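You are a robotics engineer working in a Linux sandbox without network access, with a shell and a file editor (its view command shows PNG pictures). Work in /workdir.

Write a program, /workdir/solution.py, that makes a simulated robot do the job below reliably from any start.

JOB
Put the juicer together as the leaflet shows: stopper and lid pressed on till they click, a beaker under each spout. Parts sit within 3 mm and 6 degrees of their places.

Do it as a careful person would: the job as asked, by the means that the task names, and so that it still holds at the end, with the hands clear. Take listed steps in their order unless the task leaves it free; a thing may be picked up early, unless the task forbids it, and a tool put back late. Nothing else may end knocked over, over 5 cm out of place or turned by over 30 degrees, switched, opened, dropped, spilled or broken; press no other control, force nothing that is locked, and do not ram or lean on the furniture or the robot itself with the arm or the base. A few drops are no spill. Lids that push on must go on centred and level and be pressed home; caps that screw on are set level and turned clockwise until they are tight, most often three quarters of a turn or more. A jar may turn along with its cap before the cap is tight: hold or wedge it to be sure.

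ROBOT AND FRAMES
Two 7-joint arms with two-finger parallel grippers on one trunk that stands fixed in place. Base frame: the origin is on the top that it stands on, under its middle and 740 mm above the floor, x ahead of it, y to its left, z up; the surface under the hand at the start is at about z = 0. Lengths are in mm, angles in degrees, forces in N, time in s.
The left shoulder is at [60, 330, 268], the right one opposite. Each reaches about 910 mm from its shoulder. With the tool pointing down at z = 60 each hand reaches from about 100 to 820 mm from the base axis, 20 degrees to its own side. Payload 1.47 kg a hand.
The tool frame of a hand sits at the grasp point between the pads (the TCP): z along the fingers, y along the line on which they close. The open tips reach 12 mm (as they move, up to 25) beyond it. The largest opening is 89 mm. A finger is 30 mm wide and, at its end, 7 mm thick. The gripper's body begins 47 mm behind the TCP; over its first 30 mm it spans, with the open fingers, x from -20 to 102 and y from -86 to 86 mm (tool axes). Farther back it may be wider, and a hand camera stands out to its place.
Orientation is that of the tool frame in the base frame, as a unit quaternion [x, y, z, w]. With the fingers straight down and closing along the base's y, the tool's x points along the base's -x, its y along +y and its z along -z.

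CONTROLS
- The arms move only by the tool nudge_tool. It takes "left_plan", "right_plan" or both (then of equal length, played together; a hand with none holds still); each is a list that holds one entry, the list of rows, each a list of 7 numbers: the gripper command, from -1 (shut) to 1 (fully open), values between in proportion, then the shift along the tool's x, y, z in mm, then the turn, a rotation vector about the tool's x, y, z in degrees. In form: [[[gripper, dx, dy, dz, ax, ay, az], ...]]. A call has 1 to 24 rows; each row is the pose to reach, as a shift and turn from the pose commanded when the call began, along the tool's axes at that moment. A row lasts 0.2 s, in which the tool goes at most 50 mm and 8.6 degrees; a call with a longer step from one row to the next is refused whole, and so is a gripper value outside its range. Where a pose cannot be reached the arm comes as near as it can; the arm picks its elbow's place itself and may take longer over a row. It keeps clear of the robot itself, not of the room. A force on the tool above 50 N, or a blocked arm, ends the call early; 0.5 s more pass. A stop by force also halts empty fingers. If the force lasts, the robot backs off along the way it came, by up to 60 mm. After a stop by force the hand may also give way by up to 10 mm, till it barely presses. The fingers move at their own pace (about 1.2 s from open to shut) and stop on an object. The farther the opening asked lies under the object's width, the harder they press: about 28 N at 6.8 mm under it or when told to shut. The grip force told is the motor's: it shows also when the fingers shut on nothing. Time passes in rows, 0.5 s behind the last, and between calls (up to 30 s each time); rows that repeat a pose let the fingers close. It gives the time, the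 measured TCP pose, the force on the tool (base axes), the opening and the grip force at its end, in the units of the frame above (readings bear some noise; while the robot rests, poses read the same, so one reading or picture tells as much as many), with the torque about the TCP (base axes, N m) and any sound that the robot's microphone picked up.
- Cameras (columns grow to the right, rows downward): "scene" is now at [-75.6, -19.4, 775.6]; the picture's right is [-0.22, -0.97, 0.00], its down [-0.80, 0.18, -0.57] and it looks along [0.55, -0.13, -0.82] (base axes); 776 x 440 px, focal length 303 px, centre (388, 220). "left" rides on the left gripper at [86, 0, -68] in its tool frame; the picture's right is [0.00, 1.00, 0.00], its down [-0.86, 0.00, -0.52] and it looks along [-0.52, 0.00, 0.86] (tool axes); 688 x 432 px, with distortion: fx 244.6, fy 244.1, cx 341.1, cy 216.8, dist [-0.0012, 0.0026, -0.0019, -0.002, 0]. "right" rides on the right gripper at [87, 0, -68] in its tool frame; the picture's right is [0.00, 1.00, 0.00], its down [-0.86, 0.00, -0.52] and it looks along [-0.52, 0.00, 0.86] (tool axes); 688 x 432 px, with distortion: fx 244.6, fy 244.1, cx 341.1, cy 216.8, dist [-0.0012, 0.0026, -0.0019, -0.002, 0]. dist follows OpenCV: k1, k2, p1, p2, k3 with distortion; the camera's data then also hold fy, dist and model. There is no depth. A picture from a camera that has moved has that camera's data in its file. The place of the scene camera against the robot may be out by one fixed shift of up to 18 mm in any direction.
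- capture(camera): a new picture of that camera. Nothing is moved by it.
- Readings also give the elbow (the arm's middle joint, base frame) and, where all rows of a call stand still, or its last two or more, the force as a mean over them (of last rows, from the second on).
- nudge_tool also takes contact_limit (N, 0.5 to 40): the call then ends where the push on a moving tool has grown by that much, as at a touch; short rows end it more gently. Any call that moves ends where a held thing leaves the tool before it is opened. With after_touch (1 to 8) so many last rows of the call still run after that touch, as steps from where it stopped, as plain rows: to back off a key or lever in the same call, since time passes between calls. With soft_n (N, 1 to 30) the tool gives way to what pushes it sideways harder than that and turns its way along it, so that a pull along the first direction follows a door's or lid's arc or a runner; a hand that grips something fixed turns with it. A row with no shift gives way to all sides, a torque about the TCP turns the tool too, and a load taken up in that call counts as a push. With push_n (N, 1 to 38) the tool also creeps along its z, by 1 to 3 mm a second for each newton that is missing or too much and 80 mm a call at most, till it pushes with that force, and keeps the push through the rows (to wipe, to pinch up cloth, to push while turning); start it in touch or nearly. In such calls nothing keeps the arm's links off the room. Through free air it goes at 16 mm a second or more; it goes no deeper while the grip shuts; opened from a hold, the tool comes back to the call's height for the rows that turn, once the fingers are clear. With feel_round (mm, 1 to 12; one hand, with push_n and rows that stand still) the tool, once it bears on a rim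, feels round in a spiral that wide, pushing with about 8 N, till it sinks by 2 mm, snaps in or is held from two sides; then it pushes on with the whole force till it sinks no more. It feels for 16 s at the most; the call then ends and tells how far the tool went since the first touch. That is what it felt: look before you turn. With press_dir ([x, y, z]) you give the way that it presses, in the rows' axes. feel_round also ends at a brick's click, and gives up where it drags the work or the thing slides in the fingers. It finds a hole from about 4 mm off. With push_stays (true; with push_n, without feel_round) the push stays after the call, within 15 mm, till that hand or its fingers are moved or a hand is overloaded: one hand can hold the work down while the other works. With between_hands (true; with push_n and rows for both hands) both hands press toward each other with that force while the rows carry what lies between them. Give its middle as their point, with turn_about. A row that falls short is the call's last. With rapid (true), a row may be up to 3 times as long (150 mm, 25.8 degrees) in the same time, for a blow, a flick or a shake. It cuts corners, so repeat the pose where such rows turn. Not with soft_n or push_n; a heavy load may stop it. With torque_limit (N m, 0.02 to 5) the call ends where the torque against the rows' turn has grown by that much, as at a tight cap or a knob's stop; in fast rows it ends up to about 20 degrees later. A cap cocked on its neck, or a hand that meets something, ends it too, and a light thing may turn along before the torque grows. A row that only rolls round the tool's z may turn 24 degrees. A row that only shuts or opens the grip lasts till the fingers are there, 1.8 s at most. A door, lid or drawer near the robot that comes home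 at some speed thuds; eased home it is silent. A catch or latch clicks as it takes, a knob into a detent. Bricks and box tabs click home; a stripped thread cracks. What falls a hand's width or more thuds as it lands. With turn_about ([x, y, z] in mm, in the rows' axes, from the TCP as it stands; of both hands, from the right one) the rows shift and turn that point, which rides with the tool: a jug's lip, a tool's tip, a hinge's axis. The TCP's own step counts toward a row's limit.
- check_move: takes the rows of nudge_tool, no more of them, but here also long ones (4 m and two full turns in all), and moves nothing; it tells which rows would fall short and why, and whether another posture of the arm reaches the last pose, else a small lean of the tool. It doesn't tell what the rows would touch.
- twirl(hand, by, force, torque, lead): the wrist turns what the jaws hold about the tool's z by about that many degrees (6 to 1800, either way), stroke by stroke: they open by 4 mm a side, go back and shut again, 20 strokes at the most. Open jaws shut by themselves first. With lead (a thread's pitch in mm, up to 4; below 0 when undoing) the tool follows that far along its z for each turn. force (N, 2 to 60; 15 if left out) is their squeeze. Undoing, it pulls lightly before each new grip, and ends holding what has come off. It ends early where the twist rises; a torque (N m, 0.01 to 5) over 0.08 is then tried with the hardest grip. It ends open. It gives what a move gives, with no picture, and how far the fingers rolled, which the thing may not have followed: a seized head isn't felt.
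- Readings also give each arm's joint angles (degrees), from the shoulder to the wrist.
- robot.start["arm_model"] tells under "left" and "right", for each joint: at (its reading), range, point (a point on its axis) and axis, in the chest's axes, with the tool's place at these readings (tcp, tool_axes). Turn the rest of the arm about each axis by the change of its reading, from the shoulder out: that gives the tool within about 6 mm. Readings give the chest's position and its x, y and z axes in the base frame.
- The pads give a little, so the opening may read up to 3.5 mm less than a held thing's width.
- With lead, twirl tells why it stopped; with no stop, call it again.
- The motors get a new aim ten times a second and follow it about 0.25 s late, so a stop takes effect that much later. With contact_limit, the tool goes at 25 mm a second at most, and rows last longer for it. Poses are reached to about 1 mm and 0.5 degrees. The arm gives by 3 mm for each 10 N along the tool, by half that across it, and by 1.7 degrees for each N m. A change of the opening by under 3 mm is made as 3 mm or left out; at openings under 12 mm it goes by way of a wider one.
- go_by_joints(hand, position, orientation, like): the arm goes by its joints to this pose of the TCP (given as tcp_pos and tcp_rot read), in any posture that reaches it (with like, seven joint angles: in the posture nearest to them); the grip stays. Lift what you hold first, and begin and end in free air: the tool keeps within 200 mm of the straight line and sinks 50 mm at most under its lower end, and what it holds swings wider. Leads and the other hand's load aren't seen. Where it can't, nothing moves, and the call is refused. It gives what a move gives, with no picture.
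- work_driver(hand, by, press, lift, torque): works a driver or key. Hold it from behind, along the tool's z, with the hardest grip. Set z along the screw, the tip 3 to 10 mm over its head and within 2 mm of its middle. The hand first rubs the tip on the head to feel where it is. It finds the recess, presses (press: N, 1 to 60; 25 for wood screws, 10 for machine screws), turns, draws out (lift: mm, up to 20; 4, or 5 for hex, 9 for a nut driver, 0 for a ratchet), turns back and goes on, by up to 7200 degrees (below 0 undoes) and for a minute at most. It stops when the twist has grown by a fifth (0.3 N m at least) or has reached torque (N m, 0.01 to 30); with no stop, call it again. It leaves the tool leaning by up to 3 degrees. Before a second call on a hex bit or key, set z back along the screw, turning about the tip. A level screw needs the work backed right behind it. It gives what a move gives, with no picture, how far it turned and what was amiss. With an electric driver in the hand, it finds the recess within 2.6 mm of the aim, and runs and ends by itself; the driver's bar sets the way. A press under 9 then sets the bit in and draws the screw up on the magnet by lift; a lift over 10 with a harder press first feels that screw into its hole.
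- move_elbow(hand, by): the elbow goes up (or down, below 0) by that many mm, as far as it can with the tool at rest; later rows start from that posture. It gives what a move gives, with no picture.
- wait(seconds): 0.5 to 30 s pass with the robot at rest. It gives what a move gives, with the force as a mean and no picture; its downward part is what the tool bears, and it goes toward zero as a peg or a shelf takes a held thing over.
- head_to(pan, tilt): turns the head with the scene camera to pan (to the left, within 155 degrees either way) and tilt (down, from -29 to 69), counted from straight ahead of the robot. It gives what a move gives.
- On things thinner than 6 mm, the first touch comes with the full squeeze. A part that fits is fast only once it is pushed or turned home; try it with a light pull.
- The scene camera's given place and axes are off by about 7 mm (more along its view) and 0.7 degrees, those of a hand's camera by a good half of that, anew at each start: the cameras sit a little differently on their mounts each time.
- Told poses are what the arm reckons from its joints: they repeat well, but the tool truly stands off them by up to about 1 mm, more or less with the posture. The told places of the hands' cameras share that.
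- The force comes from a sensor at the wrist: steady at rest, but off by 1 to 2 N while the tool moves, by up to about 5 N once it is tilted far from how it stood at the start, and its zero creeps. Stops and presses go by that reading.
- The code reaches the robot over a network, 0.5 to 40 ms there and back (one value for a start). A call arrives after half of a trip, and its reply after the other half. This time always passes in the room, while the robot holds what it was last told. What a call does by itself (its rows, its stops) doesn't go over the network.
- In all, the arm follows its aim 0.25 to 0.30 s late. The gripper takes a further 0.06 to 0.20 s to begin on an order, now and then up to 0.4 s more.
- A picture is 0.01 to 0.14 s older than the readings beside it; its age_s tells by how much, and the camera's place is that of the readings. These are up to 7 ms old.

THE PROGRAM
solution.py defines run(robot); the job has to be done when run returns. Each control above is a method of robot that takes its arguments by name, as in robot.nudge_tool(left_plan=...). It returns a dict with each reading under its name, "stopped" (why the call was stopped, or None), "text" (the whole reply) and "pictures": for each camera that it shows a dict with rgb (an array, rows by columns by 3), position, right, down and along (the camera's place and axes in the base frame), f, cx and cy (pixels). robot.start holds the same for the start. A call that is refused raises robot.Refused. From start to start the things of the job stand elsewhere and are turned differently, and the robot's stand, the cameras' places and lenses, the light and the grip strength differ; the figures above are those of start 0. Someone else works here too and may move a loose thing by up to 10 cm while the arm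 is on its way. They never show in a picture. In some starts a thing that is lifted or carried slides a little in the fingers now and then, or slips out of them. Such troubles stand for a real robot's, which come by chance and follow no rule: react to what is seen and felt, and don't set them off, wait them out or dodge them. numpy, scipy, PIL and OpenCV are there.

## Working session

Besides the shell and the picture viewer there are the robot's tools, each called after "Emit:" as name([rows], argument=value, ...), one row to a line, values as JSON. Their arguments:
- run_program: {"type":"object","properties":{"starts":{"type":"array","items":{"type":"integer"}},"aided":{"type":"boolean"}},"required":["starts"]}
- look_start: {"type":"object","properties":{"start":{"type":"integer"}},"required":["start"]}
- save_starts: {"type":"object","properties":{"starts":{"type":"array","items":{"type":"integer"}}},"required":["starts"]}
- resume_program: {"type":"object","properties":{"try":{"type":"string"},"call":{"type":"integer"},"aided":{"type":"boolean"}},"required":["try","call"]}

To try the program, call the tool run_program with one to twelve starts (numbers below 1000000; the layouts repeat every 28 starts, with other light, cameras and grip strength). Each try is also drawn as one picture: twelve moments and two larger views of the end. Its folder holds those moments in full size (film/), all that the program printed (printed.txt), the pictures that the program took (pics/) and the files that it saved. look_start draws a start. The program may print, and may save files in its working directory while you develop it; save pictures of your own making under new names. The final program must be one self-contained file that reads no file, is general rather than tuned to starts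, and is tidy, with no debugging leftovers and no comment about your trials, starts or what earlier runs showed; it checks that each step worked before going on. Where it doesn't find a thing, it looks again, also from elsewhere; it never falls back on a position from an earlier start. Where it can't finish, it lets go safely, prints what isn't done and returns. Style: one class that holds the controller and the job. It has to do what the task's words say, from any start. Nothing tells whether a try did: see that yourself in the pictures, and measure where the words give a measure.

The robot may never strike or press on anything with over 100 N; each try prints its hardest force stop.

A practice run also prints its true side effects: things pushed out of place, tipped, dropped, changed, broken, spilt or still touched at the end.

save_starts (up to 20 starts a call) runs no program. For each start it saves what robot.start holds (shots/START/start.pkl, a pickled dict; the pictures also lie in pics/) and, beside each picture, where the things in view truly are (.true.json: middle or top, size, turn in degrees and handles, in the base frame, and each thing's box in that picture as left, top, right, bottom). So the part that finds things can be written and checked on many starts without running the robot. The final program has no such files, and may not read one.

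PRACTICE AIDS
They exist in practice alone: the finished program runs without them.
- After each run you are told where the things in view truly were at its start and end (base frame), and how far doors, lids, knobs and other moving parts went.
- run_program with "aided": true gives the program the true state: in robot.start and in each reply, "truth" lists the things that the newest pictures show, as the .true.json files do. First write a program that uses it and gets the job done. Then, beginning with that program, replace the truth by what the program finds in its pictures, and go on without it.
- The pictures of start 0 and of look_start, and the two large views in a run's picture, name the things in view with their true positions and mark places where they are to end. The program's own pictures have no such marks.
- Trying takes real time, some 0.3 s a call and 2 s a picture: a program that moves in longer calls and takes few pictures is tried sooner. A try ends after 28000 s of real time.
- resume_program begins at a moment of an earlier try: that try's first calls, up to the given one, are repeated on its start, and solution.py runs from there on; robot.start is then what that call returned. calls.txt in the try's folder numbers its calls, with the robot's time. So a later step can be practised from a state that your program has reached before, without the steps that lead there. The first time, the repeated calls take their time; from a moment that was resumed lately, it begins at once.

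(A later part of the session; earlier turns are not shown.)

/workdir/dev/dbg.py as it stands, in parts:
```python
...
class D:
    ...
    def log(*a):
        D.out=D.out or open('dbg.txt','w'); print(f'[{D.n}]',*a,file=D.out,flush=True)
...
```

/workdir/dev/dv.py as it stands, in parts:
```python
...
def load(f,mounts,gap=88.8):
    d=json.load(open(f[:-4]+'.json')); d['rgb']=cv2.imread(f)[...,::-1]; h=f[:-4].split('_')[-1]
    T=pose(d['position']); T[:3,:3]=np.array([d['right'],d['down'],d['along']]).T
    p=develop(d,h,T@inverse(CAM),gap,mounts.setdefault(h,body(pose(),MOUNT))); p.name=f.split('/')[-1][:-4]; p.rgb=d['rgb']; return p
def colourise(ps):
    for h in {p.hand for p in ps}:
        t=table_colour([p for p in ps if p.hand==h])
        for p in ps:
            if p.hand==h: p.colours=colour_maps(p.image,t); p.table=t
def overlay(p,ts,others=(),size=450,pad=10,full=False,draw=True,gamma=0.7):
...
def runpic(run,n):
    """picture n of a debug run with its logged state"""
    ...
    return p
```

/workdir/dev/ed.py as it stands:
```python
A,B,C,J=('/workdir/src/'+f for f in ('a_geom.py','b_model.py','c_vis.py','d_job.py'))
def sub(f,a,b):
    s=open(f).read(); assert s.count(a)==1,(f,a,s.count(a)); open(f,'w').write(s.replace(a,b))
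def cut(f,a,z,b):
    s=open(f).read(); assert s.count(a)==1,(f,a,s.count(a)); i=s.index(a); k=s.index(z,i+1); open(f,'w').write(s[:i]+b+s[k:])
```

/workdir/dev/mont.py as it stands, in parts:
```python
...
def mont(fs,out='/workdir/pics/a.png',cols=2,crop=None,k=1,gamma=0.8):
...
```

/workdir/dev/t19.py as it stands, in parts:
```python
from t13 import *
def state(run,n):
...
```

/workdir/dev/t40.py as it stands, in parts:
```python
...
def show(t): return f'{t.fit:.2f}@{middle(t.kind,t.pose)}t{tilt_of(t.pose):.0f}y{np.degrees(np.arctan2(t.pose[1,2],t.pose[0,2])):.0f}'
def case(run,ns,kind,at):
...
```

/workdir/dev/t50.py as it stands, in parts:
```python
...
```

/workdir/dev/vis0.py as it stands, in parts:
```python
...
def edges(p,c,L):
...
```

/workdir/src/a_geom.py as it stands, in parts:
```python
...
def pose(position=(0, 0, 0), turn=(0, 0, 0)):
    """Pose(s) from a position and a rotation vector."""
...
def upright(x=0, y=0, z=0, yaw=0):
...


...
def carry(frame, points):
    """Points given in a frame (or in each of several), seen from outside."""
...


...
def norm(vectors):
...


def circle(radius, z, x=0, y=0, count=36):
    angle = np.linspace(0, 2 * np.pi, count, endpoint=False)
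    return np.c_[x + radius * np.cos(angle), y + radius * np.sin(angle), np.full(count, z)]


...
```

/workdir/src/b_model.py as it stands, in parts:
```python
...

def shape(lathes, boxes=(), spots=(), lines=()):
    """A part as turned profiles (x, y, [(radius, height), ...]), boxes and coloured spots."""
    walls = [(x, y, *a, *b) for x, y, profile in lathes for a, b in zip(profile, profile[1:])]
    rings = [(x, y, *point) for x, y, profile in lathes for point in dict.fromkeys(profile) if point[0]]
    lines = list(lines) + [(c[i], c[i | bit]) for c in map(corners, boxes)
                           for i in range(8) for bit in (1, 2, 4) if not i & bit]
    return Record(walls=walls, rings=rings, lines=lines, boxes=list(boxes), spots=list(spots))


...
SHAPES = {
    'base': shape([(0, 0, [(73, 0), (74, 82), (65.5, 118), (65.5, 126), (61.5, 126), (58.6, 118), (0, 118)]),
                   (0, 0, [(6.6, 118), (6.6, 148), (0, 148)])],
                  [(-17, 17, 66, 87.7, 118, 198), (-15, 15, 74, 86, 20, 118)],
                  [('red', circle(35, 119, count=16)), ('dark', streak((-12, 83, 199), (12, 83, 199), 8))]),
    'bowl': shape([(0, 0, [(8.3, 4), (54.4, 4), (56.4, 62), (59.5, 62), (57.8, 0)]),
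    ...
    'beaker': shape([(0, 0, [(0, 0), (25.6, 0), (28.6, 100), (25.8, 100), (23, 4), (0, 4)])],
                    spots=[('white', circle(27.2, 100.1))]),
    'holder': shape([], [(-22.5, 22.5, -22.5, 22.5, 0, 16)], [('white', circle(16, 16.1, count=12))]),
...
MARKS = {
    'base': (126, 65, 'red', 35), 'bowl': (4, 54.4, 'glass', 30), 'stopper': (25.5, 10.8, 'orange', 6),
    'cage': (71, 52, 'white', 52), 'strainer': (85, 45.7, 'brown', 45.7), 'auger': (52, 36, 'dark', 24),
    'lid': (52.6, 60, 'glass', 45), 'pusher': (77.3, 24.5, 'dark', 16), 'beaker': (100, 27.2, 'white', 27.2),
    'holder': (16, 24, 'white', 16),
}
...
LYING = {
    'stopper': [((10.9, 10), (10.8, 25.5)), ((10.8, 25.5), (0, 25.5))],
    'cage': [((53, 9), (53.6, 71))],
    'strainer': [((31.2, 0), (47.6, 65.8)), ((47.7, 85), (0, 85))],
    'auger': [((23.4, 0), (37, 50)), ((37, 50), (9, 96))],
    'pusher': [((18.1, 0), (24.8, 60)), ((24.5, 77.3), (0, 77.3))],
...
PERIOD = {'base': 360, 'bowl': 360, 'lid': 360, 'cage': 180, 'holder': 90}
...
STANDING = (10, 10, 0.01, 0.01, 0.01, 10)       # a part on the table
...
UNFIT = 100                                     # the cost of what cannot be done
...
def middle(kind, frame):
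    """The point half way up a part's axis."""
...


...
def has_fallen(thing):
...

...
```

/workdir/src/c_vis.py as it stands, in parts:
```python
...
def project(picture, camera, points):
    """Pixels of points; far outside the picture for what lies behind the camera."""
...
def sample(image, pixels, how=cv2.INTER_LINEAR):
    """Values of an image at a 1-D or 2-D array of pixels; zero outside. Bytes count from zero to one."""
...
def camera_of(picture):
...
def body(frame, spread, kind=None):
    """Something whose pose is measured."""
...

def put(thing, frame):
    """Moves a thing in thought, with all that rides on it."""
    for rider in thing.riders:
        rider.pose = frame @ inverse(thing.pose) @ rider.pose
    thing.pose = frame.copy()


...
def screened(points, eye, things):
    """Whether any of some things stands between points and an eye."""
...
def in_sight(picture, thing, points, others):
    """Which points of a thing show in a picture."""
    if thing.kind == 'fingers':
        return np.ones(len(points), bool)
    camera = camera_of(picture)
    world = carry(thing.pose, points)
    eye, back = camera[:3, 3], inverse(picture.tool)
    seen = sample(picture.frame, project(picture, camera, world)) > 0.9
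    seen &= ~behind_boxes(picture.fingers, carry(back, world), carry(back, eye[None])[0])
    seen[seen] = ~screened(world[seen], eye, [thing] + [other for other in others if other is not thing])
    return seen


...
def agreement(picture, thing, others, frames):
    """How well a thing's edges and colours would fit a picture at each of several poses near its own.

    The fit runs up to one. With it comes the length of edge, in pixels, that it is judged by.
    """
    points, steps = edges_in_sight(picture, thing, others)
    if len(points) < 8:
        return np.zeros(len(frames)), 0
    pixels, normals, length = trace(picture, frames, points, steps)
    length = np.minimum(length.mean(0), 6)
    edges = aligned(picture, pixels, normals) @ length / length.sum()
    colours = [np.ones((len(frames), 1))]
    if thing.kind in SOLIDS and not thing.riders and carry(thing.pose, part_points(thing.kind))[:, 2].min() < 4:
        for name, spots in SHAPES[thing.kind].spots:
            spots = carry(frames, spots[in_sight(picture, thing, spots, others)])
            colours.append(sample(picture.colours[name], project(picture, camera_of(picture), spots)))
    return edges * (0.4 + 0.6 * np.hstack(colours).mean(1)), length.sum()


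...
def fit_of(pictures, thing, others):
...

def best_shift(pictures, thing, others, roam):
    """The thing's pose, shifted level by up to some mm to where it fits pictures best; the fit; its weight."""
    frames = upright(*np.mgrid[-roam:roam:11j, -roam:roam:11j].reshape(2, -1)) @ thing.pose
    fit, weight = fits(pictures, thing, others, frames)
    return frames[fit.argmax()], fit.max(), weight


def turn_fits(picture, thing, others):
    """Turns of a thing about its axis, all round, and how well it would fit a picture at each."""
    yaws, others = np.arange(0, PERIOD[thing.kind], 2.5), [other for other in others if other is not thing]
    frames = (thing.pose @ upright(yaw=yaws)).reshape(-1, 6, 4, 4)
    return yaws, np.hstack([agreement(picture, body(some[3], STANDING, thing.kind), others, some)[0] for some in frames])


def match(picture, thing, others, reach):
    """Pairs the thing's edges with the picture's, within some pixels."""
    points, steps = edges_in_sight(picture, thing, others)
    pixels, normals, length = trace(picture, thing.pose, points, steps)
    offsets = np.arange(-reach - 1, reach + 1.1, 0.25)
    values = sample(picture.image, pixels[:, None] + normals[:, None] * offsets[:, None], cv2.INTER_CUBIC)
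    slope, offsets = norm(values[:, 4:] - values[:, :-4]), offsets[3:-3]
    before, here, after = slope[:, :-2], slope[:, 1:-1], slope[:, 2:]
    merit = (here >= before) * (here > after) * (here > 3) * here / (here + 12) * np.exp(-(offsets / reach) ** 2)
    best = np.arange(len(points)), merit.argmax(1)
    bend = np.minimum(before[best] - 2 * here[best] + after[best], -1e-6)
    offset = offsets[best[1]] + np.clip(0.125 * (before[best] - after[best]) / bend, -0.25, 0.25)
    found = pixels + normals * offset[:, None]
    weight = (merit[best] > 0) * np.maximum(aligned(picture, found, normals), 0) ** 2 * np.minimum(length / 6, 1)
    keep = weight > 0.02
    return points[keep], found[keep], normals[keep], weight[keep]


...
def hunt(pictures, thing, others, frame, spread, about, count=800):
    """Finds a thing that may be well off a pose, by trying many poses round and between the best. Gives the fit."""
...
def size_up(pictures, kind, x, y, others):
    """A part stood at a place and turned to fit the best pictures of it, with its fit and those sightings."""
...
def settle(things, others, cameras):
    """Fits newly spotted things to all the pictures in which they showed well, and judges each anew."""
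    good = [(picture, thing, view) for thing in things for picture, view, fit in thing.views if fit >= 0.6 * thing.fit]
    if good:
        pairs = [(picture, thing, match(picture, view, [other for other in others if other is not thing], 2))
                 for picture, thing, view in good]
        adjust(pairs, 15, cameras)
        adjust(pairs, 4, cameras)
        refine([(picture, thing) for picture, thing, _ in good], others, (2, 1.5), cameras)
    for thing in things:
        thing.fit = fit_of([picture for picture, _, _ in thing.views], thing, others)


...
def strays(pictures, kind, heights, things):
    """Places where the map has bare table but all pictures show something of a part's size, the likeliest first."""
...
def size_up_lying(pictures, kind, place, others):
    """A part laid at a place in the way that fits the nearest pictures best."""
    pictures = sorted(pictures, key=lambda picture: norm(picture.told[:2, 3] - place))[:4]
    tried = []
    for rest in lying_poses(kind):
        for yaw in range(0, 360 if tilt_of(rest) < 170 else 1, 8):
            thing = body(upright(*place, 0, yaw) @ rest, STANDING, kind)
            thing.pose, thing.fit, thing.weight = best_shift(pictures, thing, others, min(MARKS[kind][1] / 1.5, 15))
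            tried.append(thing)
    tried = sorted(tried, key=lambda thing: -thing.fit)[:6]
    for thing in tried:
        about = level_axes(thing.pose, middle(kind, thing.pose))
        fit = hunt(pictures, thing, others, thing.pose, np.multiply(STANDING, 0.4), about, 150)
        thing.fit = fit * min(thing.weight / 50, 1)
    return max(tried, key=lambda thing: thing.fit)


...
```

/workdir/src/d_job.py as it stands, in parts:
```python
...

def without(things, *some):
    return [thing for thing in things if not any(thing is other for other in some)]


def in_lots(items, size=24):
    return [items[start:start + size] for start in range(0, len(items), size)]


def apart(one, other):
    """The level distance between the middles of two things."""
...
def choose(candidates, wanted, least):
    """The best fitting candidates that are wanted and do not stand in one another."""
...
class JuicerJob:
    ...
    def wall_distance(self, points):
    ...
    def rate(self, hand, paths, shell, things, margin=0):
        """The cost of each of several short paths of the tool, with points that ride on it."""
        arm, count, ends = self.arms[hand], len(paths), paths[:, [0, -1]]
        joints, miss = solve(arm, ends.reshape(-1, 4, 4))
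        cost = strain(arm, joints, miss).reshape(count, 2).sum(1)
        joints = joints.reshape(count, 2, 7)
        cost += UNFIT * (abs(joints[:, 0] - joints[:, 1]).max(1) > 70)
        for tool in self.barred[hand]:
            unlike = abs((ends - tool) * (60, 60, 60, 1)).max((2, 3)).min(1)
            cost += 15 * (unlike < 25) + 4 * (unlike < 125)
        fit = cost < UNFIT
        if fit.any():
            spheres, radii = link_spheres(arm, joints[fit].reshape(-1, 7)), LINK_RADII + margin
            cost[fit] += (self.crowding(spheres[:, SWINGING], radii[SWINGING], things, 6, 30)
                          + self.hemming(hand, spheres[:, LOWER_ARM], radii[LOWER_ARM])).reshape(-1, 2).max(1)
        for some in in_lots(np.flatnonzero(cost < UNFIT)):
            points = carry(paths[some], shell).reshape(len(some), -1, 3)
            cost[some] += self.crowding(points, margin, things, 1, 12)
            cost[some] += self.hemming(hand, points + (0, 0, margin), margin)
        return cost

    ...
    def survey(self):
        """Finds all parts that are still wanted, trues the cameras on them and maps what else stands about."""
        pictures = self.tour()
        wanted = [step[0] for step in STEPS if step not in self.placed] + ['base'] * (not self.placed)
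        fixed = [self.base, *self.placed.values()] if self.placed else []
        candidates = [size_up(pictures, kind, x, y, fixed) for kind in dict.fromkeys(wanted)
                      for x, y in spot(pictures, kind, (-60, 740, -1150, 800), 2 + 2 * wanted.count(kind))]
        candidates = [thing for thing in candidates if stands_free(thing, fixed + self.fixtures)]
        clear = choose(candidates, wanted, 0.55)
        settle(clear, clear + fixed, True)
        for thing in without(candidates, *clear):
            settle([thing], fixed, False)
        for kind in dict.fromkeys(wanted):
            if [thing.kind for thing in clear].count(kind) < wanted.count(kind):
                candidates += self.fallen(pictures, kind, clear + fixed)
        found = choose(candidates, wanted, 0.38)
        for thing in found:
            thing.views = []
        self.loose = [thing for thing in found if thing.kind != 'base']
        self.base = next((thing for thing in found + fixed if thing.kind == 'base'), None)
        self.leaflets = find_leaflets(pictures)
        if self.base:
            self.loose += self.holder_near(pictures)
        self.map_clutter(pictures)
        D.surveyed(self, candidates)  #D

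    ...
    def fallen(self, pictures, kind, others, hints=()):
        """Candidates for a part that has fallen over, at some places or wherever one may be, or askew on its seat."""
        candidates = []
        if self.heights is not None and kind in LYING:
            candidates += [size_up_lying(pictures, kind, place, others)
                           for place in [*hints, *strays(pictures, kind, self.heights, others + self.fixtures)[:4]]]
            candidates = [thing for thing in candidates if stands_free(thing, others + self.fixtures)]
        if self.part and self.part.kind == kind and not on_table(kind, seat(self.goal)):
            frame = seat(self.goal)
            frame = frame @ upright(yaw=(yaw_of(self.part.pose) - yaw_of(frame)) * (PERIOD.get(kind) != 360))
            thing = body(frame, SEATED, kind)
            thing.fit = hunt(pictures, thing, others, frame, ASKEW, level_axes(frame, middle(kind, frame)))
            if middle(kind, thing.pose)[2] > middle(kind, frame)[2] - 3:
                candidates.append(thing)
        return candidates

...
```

View /workdir/pics/a.png

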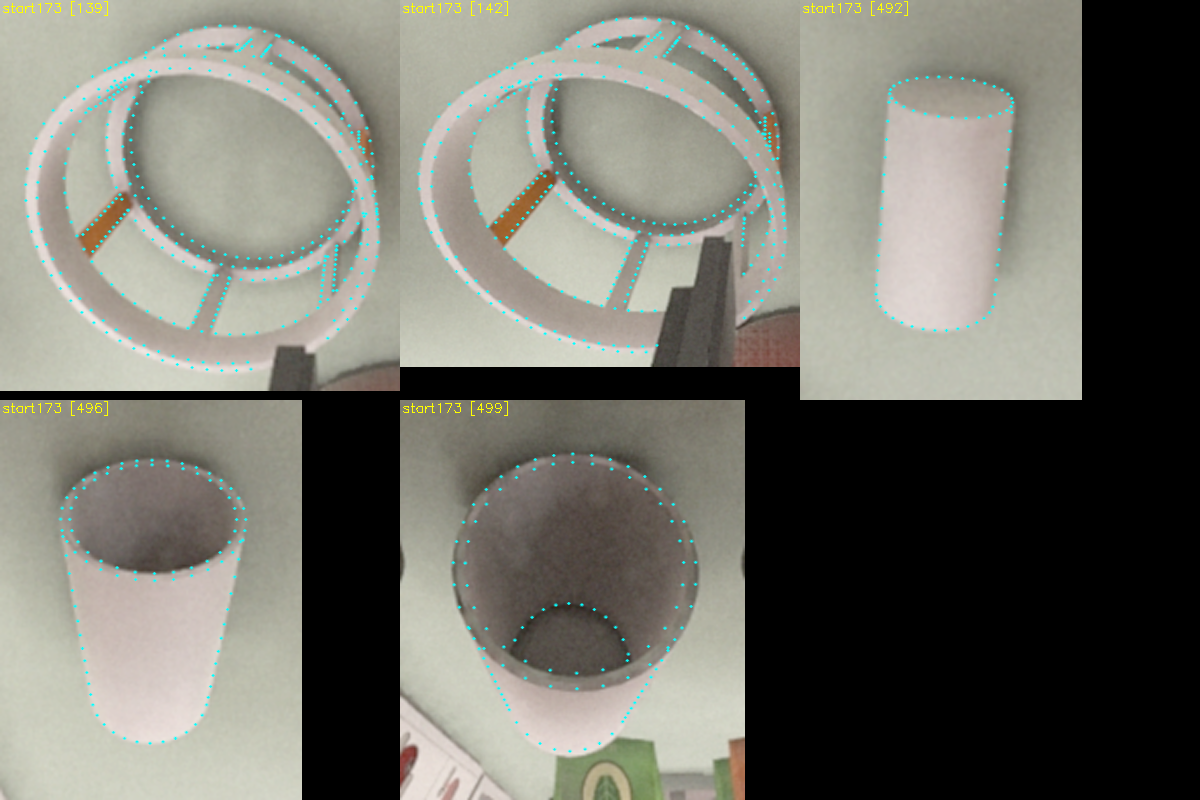

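```bash
cd /workdir/dev && cat > t51.py <<'E'
from t40 import *
def views(run,n,k=3):
    P,L=pickle.load(open(f'/workdir/runs/{run}/log.pkl','rb')); return [p['n'] for p in P if p['n']<=n][-k:]
CASES2=[(r,views(r,n),k,at) for r,n,k,at in (('024_start178',88,'stopper',(371,-87)),('024_start178',326,'stopper',(131,276)),('024_start173',98,'stopper',(518,-15)),('024_start181',100,'stopper',(308,-241)),('024_start181',140,'stopper',(238,-81)),('023_start175',123,'stopper',(541,-474)),('024_start184',89,'stopper',(652,-246)),
 ('024_start184',325,'auger',(197,-50)),('024_start171',239,'auger',(198,217)),('024_start181',340,'auger',(328,250)),('024_start173',510,'beaker',(437,194)),('024_start184',591,'beaker',(278,198)),('024_start173',354,'pusher',(398,243)),('024_start192',187,'strainer',(366,15)))]
def parts(ps,t,others):
    out=[]
    for p in ps:
        f,w=agreement(p,t,others,t.pose[None]); s=SHAPES[t.kind].spots; SHAPES[t.kind].spots=[]; e,_=agreement(p,t,others,t.pose[None]); SHAPES[t.kind].spots=s; out.append(f'{f[0]:.2f}/{e[0]:.2f}/{w:.0f}')
    return ' '.join(out)
if __name__=='__main__':
    ims=[]
    for run,ns,kind,at in [CASES2[i] for i in map(int,sys.argv[1:])]:
        j,ps,part,others=case(run,ns,kind,at)
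        a=size_up(ps,kind,*at,others); settle([a],others,False); b=size_up_lying(ps,kind,at,others); print(run,kind,show(a),parts(ps,a,others),'|',show(b),parts(ps,b,others))
        ims+=[overlay(p,[t],size=200,pad=8) for t in (b,a) for p in ps]
    mont(ims,cols=6)
E
OMP_NUM_THREADS=1 python3 t51.py 0 1 2 3 7 8
```

```text
024_start178 stopper 0.48@[373.7 -83.6  13. ]t0y96 0.40/0.44/82 0.33/0.38/82 0.70/0.72/84 | 0.50@[371.4 -87.2  10.9]t90y47 0.46/0.50/108 0.44/0.48/105 0.61/0.68/94
024_start178 stopper 0.68@[135.3 274.2  13. ]t0y-125 0.72/0.72/64 0.63/0.68/62 0.68/0.68/64 | 0.56@[131.2 275.9  10.9]t90y-14 0.60/0.66/71 0.53/0.57/75 0.56/0.63/71
024_start173 stopper 0.49@[516.7 -17.3  13. ]t0y-164 0.51/0.53/85 0.46/0.48/86 0.52/0.54/83 | 0.57@[518.2 -14.9  10.9]t90y-109 0.64/0.68/98 0.49/0.63/100 0.59/0.62/113
024_start181 stopper 0.49@[ 308. -238.   13.]t0y12 0.52/0.55/84 0.51/0.57/63 0.45/0.49/80 | 0.51@[ 307.7 -241.5   10.9]t90y88 0.52/0.55/98 0.52/0.59/73 0.49/0.56/109
024_start184 auger 0.08@[202.2 -56.7  49. ]t0y35 -0.01/-0.01/326 0.14/0.18/293 0.17/0.17/225 | 0.46@[196.7 -50.   35.4]t75y105 0.51/0.65/320 0.41/0.74/297 0.46/0.55/274
024_start171 auger 0.13@[193.6 209.   49. ]t0y-93 0.13/0.16/297 0.05/0.06/310 0.27/0.28/219 | 0.53@[198.5 217.7  35.4]t75y59 0.53/0.78/313 0.50/0.55/305 0.55/0.58/269
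```

View /workdir/pics/a.png

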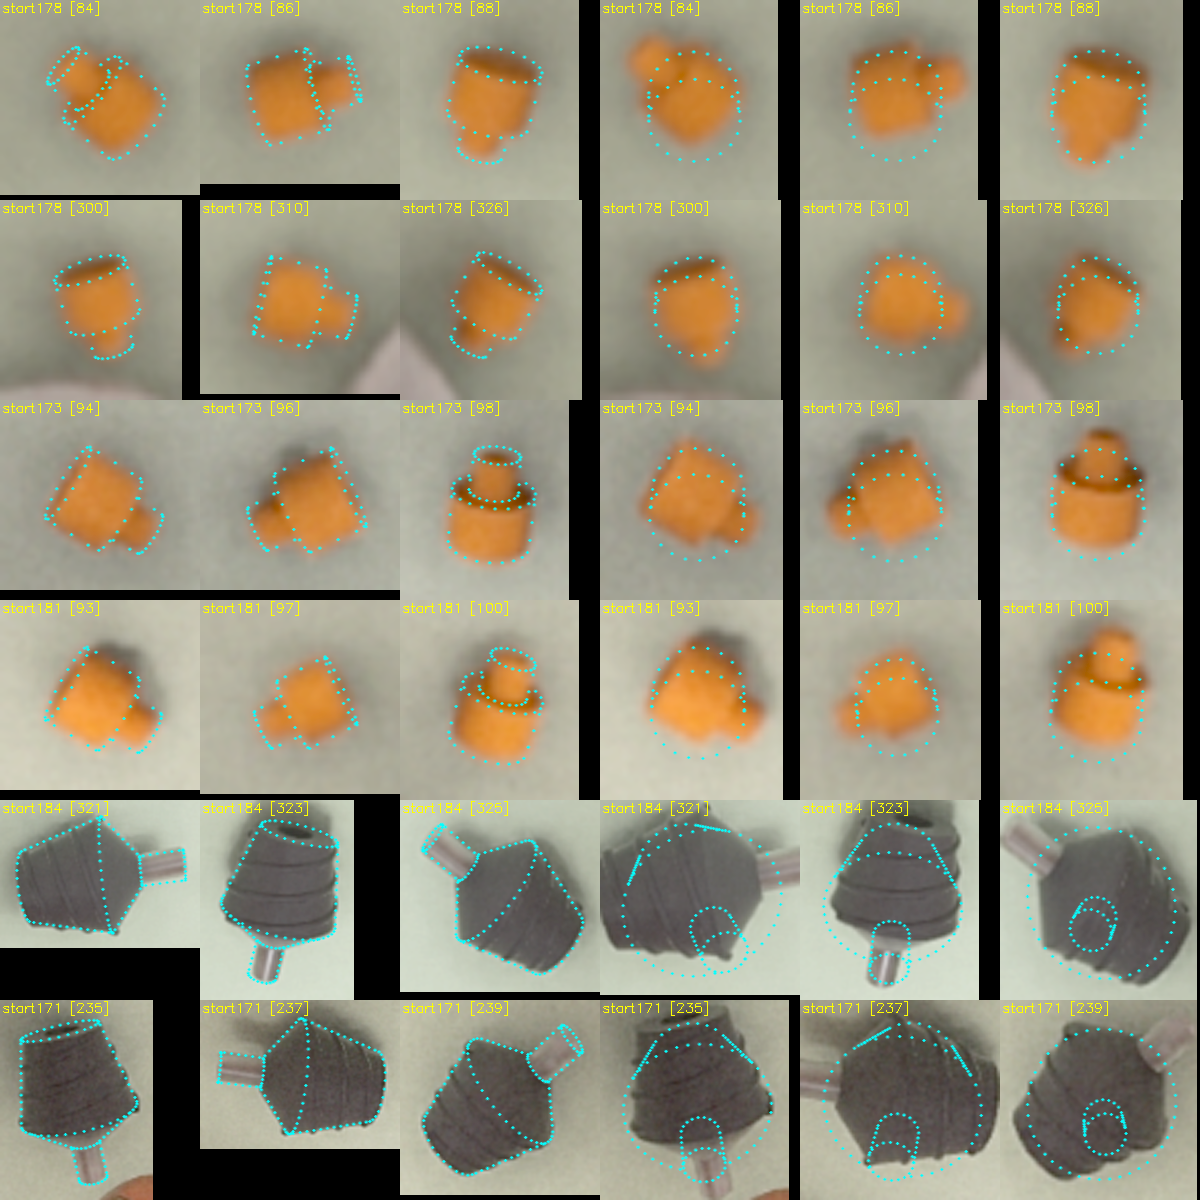

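```bash
cd /workdir && PYTHONPATH=dev python3 - <<'E'
from ed import *
sub(C,'''def best_shift(''','''def silhouette_fit(pictures, thing, others):
    """The share that a small part's silhouette and the patch of its colour have in common, in some pictures."""
    common = either = 1e-6
    for picture in pictures:
        camera, centre = camera_of(picture), middle(thing.kind, thing.pose)
        away = centre - camera[:3, 3]
        points = centre + 25 * away / norm(away) + np.mgrid[-28:28:40j, -28:28:40j].reshape(2, -1).T @ camera[:3, :2].T
        pixels = project(picture, camera, points)
        seen = sample(picture.free, pixels) * ~screened(points - 40 * away / norm(away), camera[:3, 3], others)
        inside, colour = screened(points, camera[:3, 3], [thing]), sample(picture.colours[MARKS[thing.kind][2]], pixels)
        common += seen @ np.minimum(inside, colour) / norm(away) ** 2
        either += seen @ np.maximum(inside, colour) / norm(away) ** 2
    return common / either


def best_shift(''')
E
cd dev; cat > t52.py <<'E'
from t51 import *
def three(tag,ps,kind,at,others):
    a=size_up(ps,kind,*at,others); settle([a],others,False); R=LYING[kind]; out=[a]
    for r in R: LYING[kind]=[r]; out.append(size_up_lying(ps,kind,at,others))
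    LYING[kind]=R; print(tag,*[f'{t.fit:.2f}/{silhouette_fit(ps,t,others):.2f}' for t in out],flush=True)
for run,ns,kind,at in CASES2[:7]+[CASES[1],('024_start178',views('024_start178',88),'stopper',(258.8,-414))]:
    j,ps,part,others=case(run,ns,kind,at); three(run,ps,kind,at,others)
for run in sorted(os.listdir('/workdir/runs'))[-12:-2]:
    try: P,L=pickle.load(open(f'/workdir/runs/{run}/log.pkl','rb'))
    except Exception: continue
    ps=[runpic(run,p['n']) for p in P[:12]]; colourise(ps); e=runpic(run,P[12]['n'])
    for p in ps: p.mount.pose=next(q for q in P[12:] if q['hand']==p.hand)['mount'] if any(q['hand']==p.hand for q in P[12:]) else p.mount.pose
    s=[t for t in e.things if t.kind=='stopper'][0]; ps=[p for p in ps if norm(p.told[:3,3]-s.pose[:3,3])<720]; three(run+' survey',ps,'stopper',s.pose[:2,3],without(e.things,s))
E
OMP_NUM_THREADS=1 python3 t52.py
```

```text
024_start178 0.48/0.67 0.50/0.86 0.46/0.76
024_start178 0.68/0.77 0.56/0.87 0.52/0.76
024_start173 0.49/0.72 0.57/0.88 0.40/0.71
024_start181 0.49/0.69 0.51/0.88 0.45/0.79
024_start181 0.46/0.69 0.54/0.89 0.43/0.76
023_start175 0.52/0.69 0.40/0.77 0.67/0.90
024_start184 0.88/0.90 0.43/0.64 0.53/0.72
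020_start152 0.57/0.69 0.61/0.89 0.40/0.64
024_start178 0.00/1.00 0.59/0.01 0.00/0.01
023_start168 survey 0.77/0.85 0.42/0.63 0.58/0.70
023_start170 survey 0.76/0.86 0.42/0.64 0.65/0.69
023_start175 survey 0.87/0.88 0.39/0.64 0.60/0.70
023_start177 survey 0.79/0.72 0.43/0.56 0.59/0.65
023_start186 survey 0.81/0.86 0.42/0.68 0.56/0.72
023_start191 survey 0.83/0.88 0.45/0.69 0.57/0.74
024_start171 survey 0.76/0.85 0.41/0.65 0.56/0.70
024_start173 survey 0.81/0.87 0.40/0.65 0.57/0.70
024_start178 survey 0.79/0.86 0.41/0.58 0.59/0.71
024_start181 survey 0.72/0.84 0.41/0.65 0.58/0.70
```

```bash
cd /workdir && PYTHONPATH=dev python3 - <<'E'
from ed import *
cut(C,"def silhouette_fit(","def best_shift(",'''def silhouette_fit(pictures, thing, others):
    """The share that a small part's silhouette and the patch of its colour have in common, in some pictures."""
    common, either, centre = 0, 1e-9, middle(thing.kind, thing.pose)
    for picture in pictures:
        camera = camera_of(picture)
        eye, far = camera[:3, 3], norm(centre - camera[:3, 3])
        points = centre + np.mgrid[-28:28:40j, -28:28:40j].reshape(2, -1).T @ camera[:3, :2].T
        before, behind = (points + (points - eye) * depth / far for depth in (-15, 25))
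        pixels = project(picture, camera, points)
        seen = sample(picture.free, pixels) * ~screened(before, eye, without(others, thing)) / far ** 2
        shown = screened(behind, eye, [thing]), sample(picture.colours[MARKS[thing.kind][2]], pixels)
        common, either = common + seen @ np.min(shown, 0), either + seen @ np.max(shown, 0)
    return common / either


def judge(pictures, thing, others):
    """The fit by which the ways that a part may stand or lie are compared. The stopper is too small for its edges."""
    fit = fit_of(pictures, thing, others)
    return 0.3 * fit + 1.75 * (silhouette_fit(pictures, thing, others) - 0.5) if thing.kind == 'stopper' else fit


''')
sub(J,'''def without(things, *some):
    return [thing for thing in things if not any(thing is other for other in some)]


''','')
sub(C,'''def put(thing, frame):''','''def without(things, *some):
    return [thing for thing in things if not any(thing is other for other in some)]


def put(thing, frame):''')
sub(C,"[thing] + [other for other in others if other is not thing])","[thing] + without(others, thing))")
sub(C,"match(picture, view, [other for other in others if other is not thing], 2))\n                 for picture, thing, view in good]","match(picture, view, without(others, thing), 2)) for picture, thing, view in good]")
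sub(C,"thing.fit = fit_of([picture for picture, _, _ in thing.views], thing, others)","thing.fit = judge([picture for picture, _, _ in thing.views], thing, others)")
sub(C,"""        fit = hunt(pictures, thing, others, thing.pose, np.multiply(STANDING, 0.4), about, 150)
        thing.fit = fit * min(thing.weight / 50, 1)
""","""        hunt(pictures, thing, others, thing.pose, np.multiply(STANDING, 0.4), about, 150)
        thing.fit = judge(pictures, thing, others) * min(thing.weight / 50, 1)
""")
cut(C,"def turn_fits(","def match(",'''def turn_fits(picture, thing, others):
    """Turns of a thing about its axis, all round, and how well its edges and colours would fit a picture at each."""
    yaws, others = np.arange(0, PERIOD[thing.kind], 2.5), without(others, thing)
    frames = thing.pose @ upright(yaw=yaws)
    fit = [agreement(picture, body(some[3], STANDING, thing.kind), others, some)[0] for some in in_lots(frames, 6)]
    tint = [sample(picture.colours[name], project(picture, camera_of(picture), carry(frames, spots))).mean(1)
            for name, spots in SHAPES[thing.kind].spots]
    return yaws, np.hstack(fit) + 0.3 * np.mean(tint, 0)


''')
sub(J,'''def in_lots(items, size=24):
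    return [items[start:start + size] for start in range(0, len(items), size)]


''','')
sub(A,'''def circle(''','''def in_lots(items, size):
    return [items[start:start + size] for start in range(0, len(items), size)]


def circle(''')
sub(J,"in_lots(np.flatnonzero(cost < UNFIT))","in_lots(np.flatnonzero(cost < UNFIT), 24)")
sub(C,"""        for name, spots in SHAPES[thing.kind].spots:
            spots = carry(frames, spots[in_sight""","""        for name, spots in SHAPES[thing.kind].flanks if has_fallen(thing) else SHAPES[thing.kind].spots:
            spots = carry(frames, spots[in_sight""")
sub(B,'''def shape(lathes, boxes=(), spots=(), lines=()):
    """A part as turned profiles (x, y, [(radius, height), ...]), boxes and coloured spots."""''','''def shape(lathes, boxes=(), spots=(), flanks=(), lines=()):
    """A part as turned profiles (x, y, [(radius, height), ...]), boxes, and spots of colour when it stands or lies."""''')
sub(B,"boxes=list(boxes), spots=list(spots))","boxes=list(boxes), spots=spots, flanks=flanks or spots)")
sub(B,"""spots=[('white', circle(27.2, 100.1))]),""","""spots=[('white', circle(27.2, 100.1))], flanks=[('white', circle(29, z)) for z in (30, 70)]),""")
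sub(J,"""            candidates += [size_up_lying(pictures, kind, place, others)
                           for place in [*hints, *strays(pictures, kind, self.heights, others + self.fixtures)[:4]]]
""","""            places = [place for place in strays(pictures, kind, self.heights, others + self.fixtures)
                      if self.wall_distance(place) > MARKS[kind][1]]
            candidates += [size_up_lying(pictures, kind, place, others) for place in [*hints, *places[:4]]]
""")
sub(J,"""            settle([thing], fixed, False)
        for kind in""","""            settle([thing], fixed, False)
        clear = choose(candidates, wanted, 0.55)
        for kind in""")
E
cd dev; export OMP_NUM_THREADS=1; python3 t52.py > /tmp/a.txt & python3 t51.py 10 11 12 13; python3 t50.py | head -4; wait; cat /tmp/a.txt
```

```text
024_start173 beaker 0.05@[436.4 203.7  50. ]t0y-72 -0.04/-0.07/435 -0.04/-0.06/431 0.22/0.31/458 | 0.56@[437.5 194.3  27.1]t88y-94 0.48/0.48/372 0.58/0.58/368 0.64/0.64/283
024_start184 beaker 0.08@[275.5 203.6  50. ]t0y102 0.12/0.18/291 0.09/0.16/318 0.06/0.09/427 | 0.71@[278.6 198.5  27.1]t88y-4 0.69/0.69/198 0.75/0.75/189 0.70/0.70/232
024_start173 pusher 0.05@[398.4 240.6  39. ]t0y45 0.03/0.03/253 0.10/0.13/263 0.02/0.02/261 | 0.62@[398.  242.7  22.3]t84y-30 0.70/0.70/285 0.58/0.58/279 0.57/0.57/268
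024_start192 strainer 0.10@[358.4  15.   42.5]t0y180 0.16/0.29/863 0.06/0.13/808 0.06/0.11/840 | 0.69@[365.5  14.7  40.6]t76y101 0.55/0.55/595 0.84/0.84/492 0.71/0.71/710
139 174.61597164820873 [98 96 71 64 63 61 60 60 59 60 60 60 59 59 60 59 60 59 60 61 62 64 60 64 65 64 62 62 63 60 61 61 61 62 62 62 65 65 65 65 64 65 62 64 66 66 65 67 64 61 60 61 60 59 58 58 57 59 58 58 65 64 66 64 65 64
 64 66 67 69 75 97]
142 174.0754279551167 [91 93 78 58 57 53 52 54 54 54 54 53 53 55 55 56 54 54 53 54 59 59 55 56 58 61 56 58 58 53 54 53 54 55 52 54 65 69 70 69 68 66 69 72 77 79 72 74 58 58 54 56 55 52 51 52 53 52 52 52 58 61 62 61 61 60
 56 59 63 69 69 90]
024_start178 0.46/0.68 0.80/0.87 0.61/0.77
024_start178 0.70/0.78 0.81/0.86 0.60/0.76
024_start173 0.56/0.74 0.81/0.87 0.51/0.72
024_start181 0.51/0.71 0.80/0.87 0.64/0.79
024_start181 0.47/0.69 0.85/0.89 0.58/0.76
023_start175 0.49/0.69 0.59/0.77 0.89/0.89
024_start184 1.01/0.93 0.55/0.74 0.56/0.73
020_start152 0.51/0.69 0.84/0.88 0.37/0.64
024_start178 -0.88/0.00 -0.18/0.00 -0.00/0.00
023_start168 survey 0.86/0.86 0.47/0.63 0.68/0.70
023_start170 survey 0.86/0.86 0.53/0.64 0.75/0.68
023_start175 survey 0.95/0.89 0.43/0.68 0.56/0.72
023_start177 survey 0.85/0.72 0.49/0.58 0.72/0.64
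023_start186 survey 0.87/0.86 0.52/0.68 0.64/0.71
023_start191 survey 0.90/0.87 0.56/0.69 0.66/0.74
024_start171 survey 0.84/0.85 0.49/0.64 0.73/0.70
024_start173 survey 0.88/0.86 0.49/0.70 0.62/0.70
024_start178 survey 0.86/0.86 0.46/0.64 0.68/0.71
024_start181 survey 0.85/0.85 0.43/0.65 0.66/0.70
```

```bash
cd /workdir && for r in runs/01[6-9]* runs/020* runs/023* runs/024*; do n=$(grep -v "^The\|ABORT" $r/printed.txt 2>/dev/null | grep "slipped\|left the tool\|come away" | cut -d: -f1 | tr '\n' ' '); [ -n "$n" ] && echo "$r: $n"; done; ls runs | wc -l
```

```text
runs/016_start60: cage cage cage 
runs/016_start64: cage 
runs/016_start81: strainer 
runs/018_start60: auger 
runs/019_start127: cage A view is left out auger 
runs/019_start129: stopper auger 
runs/020_start140: strainer 
runs/020_start149: beaker beaker beaker beaker 
runs/020_start152: pusher 
runs/024_start171: cage auger beaker 
runs/024_start173: stopper pusher beaker 
runs/024_start178: stopper stopper 
runs/024_start181: stopper cage strainer 
runs/024_start184: stopper auger auger auger pusher beaker 
runs/024_start192: cage strainer auger pusher 
82
```

```bash
cd /workdir && ls && wc -l src/* && cat dev/build.py
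```

```text
dev
pics
runs
shots
solution.py
src
start0
    86 src/a_geom.py
   409 src/b_model.py
   560 src/c_vis.py
  1085 src/d_job.py
  2140 total
import sys,glob,re
s=''.join(open(f).read() for f in sorted(glob.glob('/workdir/src/[a-e]_*.py')))
if 'final' in sys.argv: s=''.join(l for l in s.splitlines(True) if not l.rstrip().endswith('#D'))
else: s+='\n'+open('/workdir/dev/dbg.py').read()+'\n'+'\n'.join(sys.argv[1:])+'\n'
s=re.sub(r'\n{4,}','\n\n\n',s)
open('/workdir/solution.py','w').write(s); compile(s,'solution.py','exec'); print(len(s.splitlines()),'lines')
```

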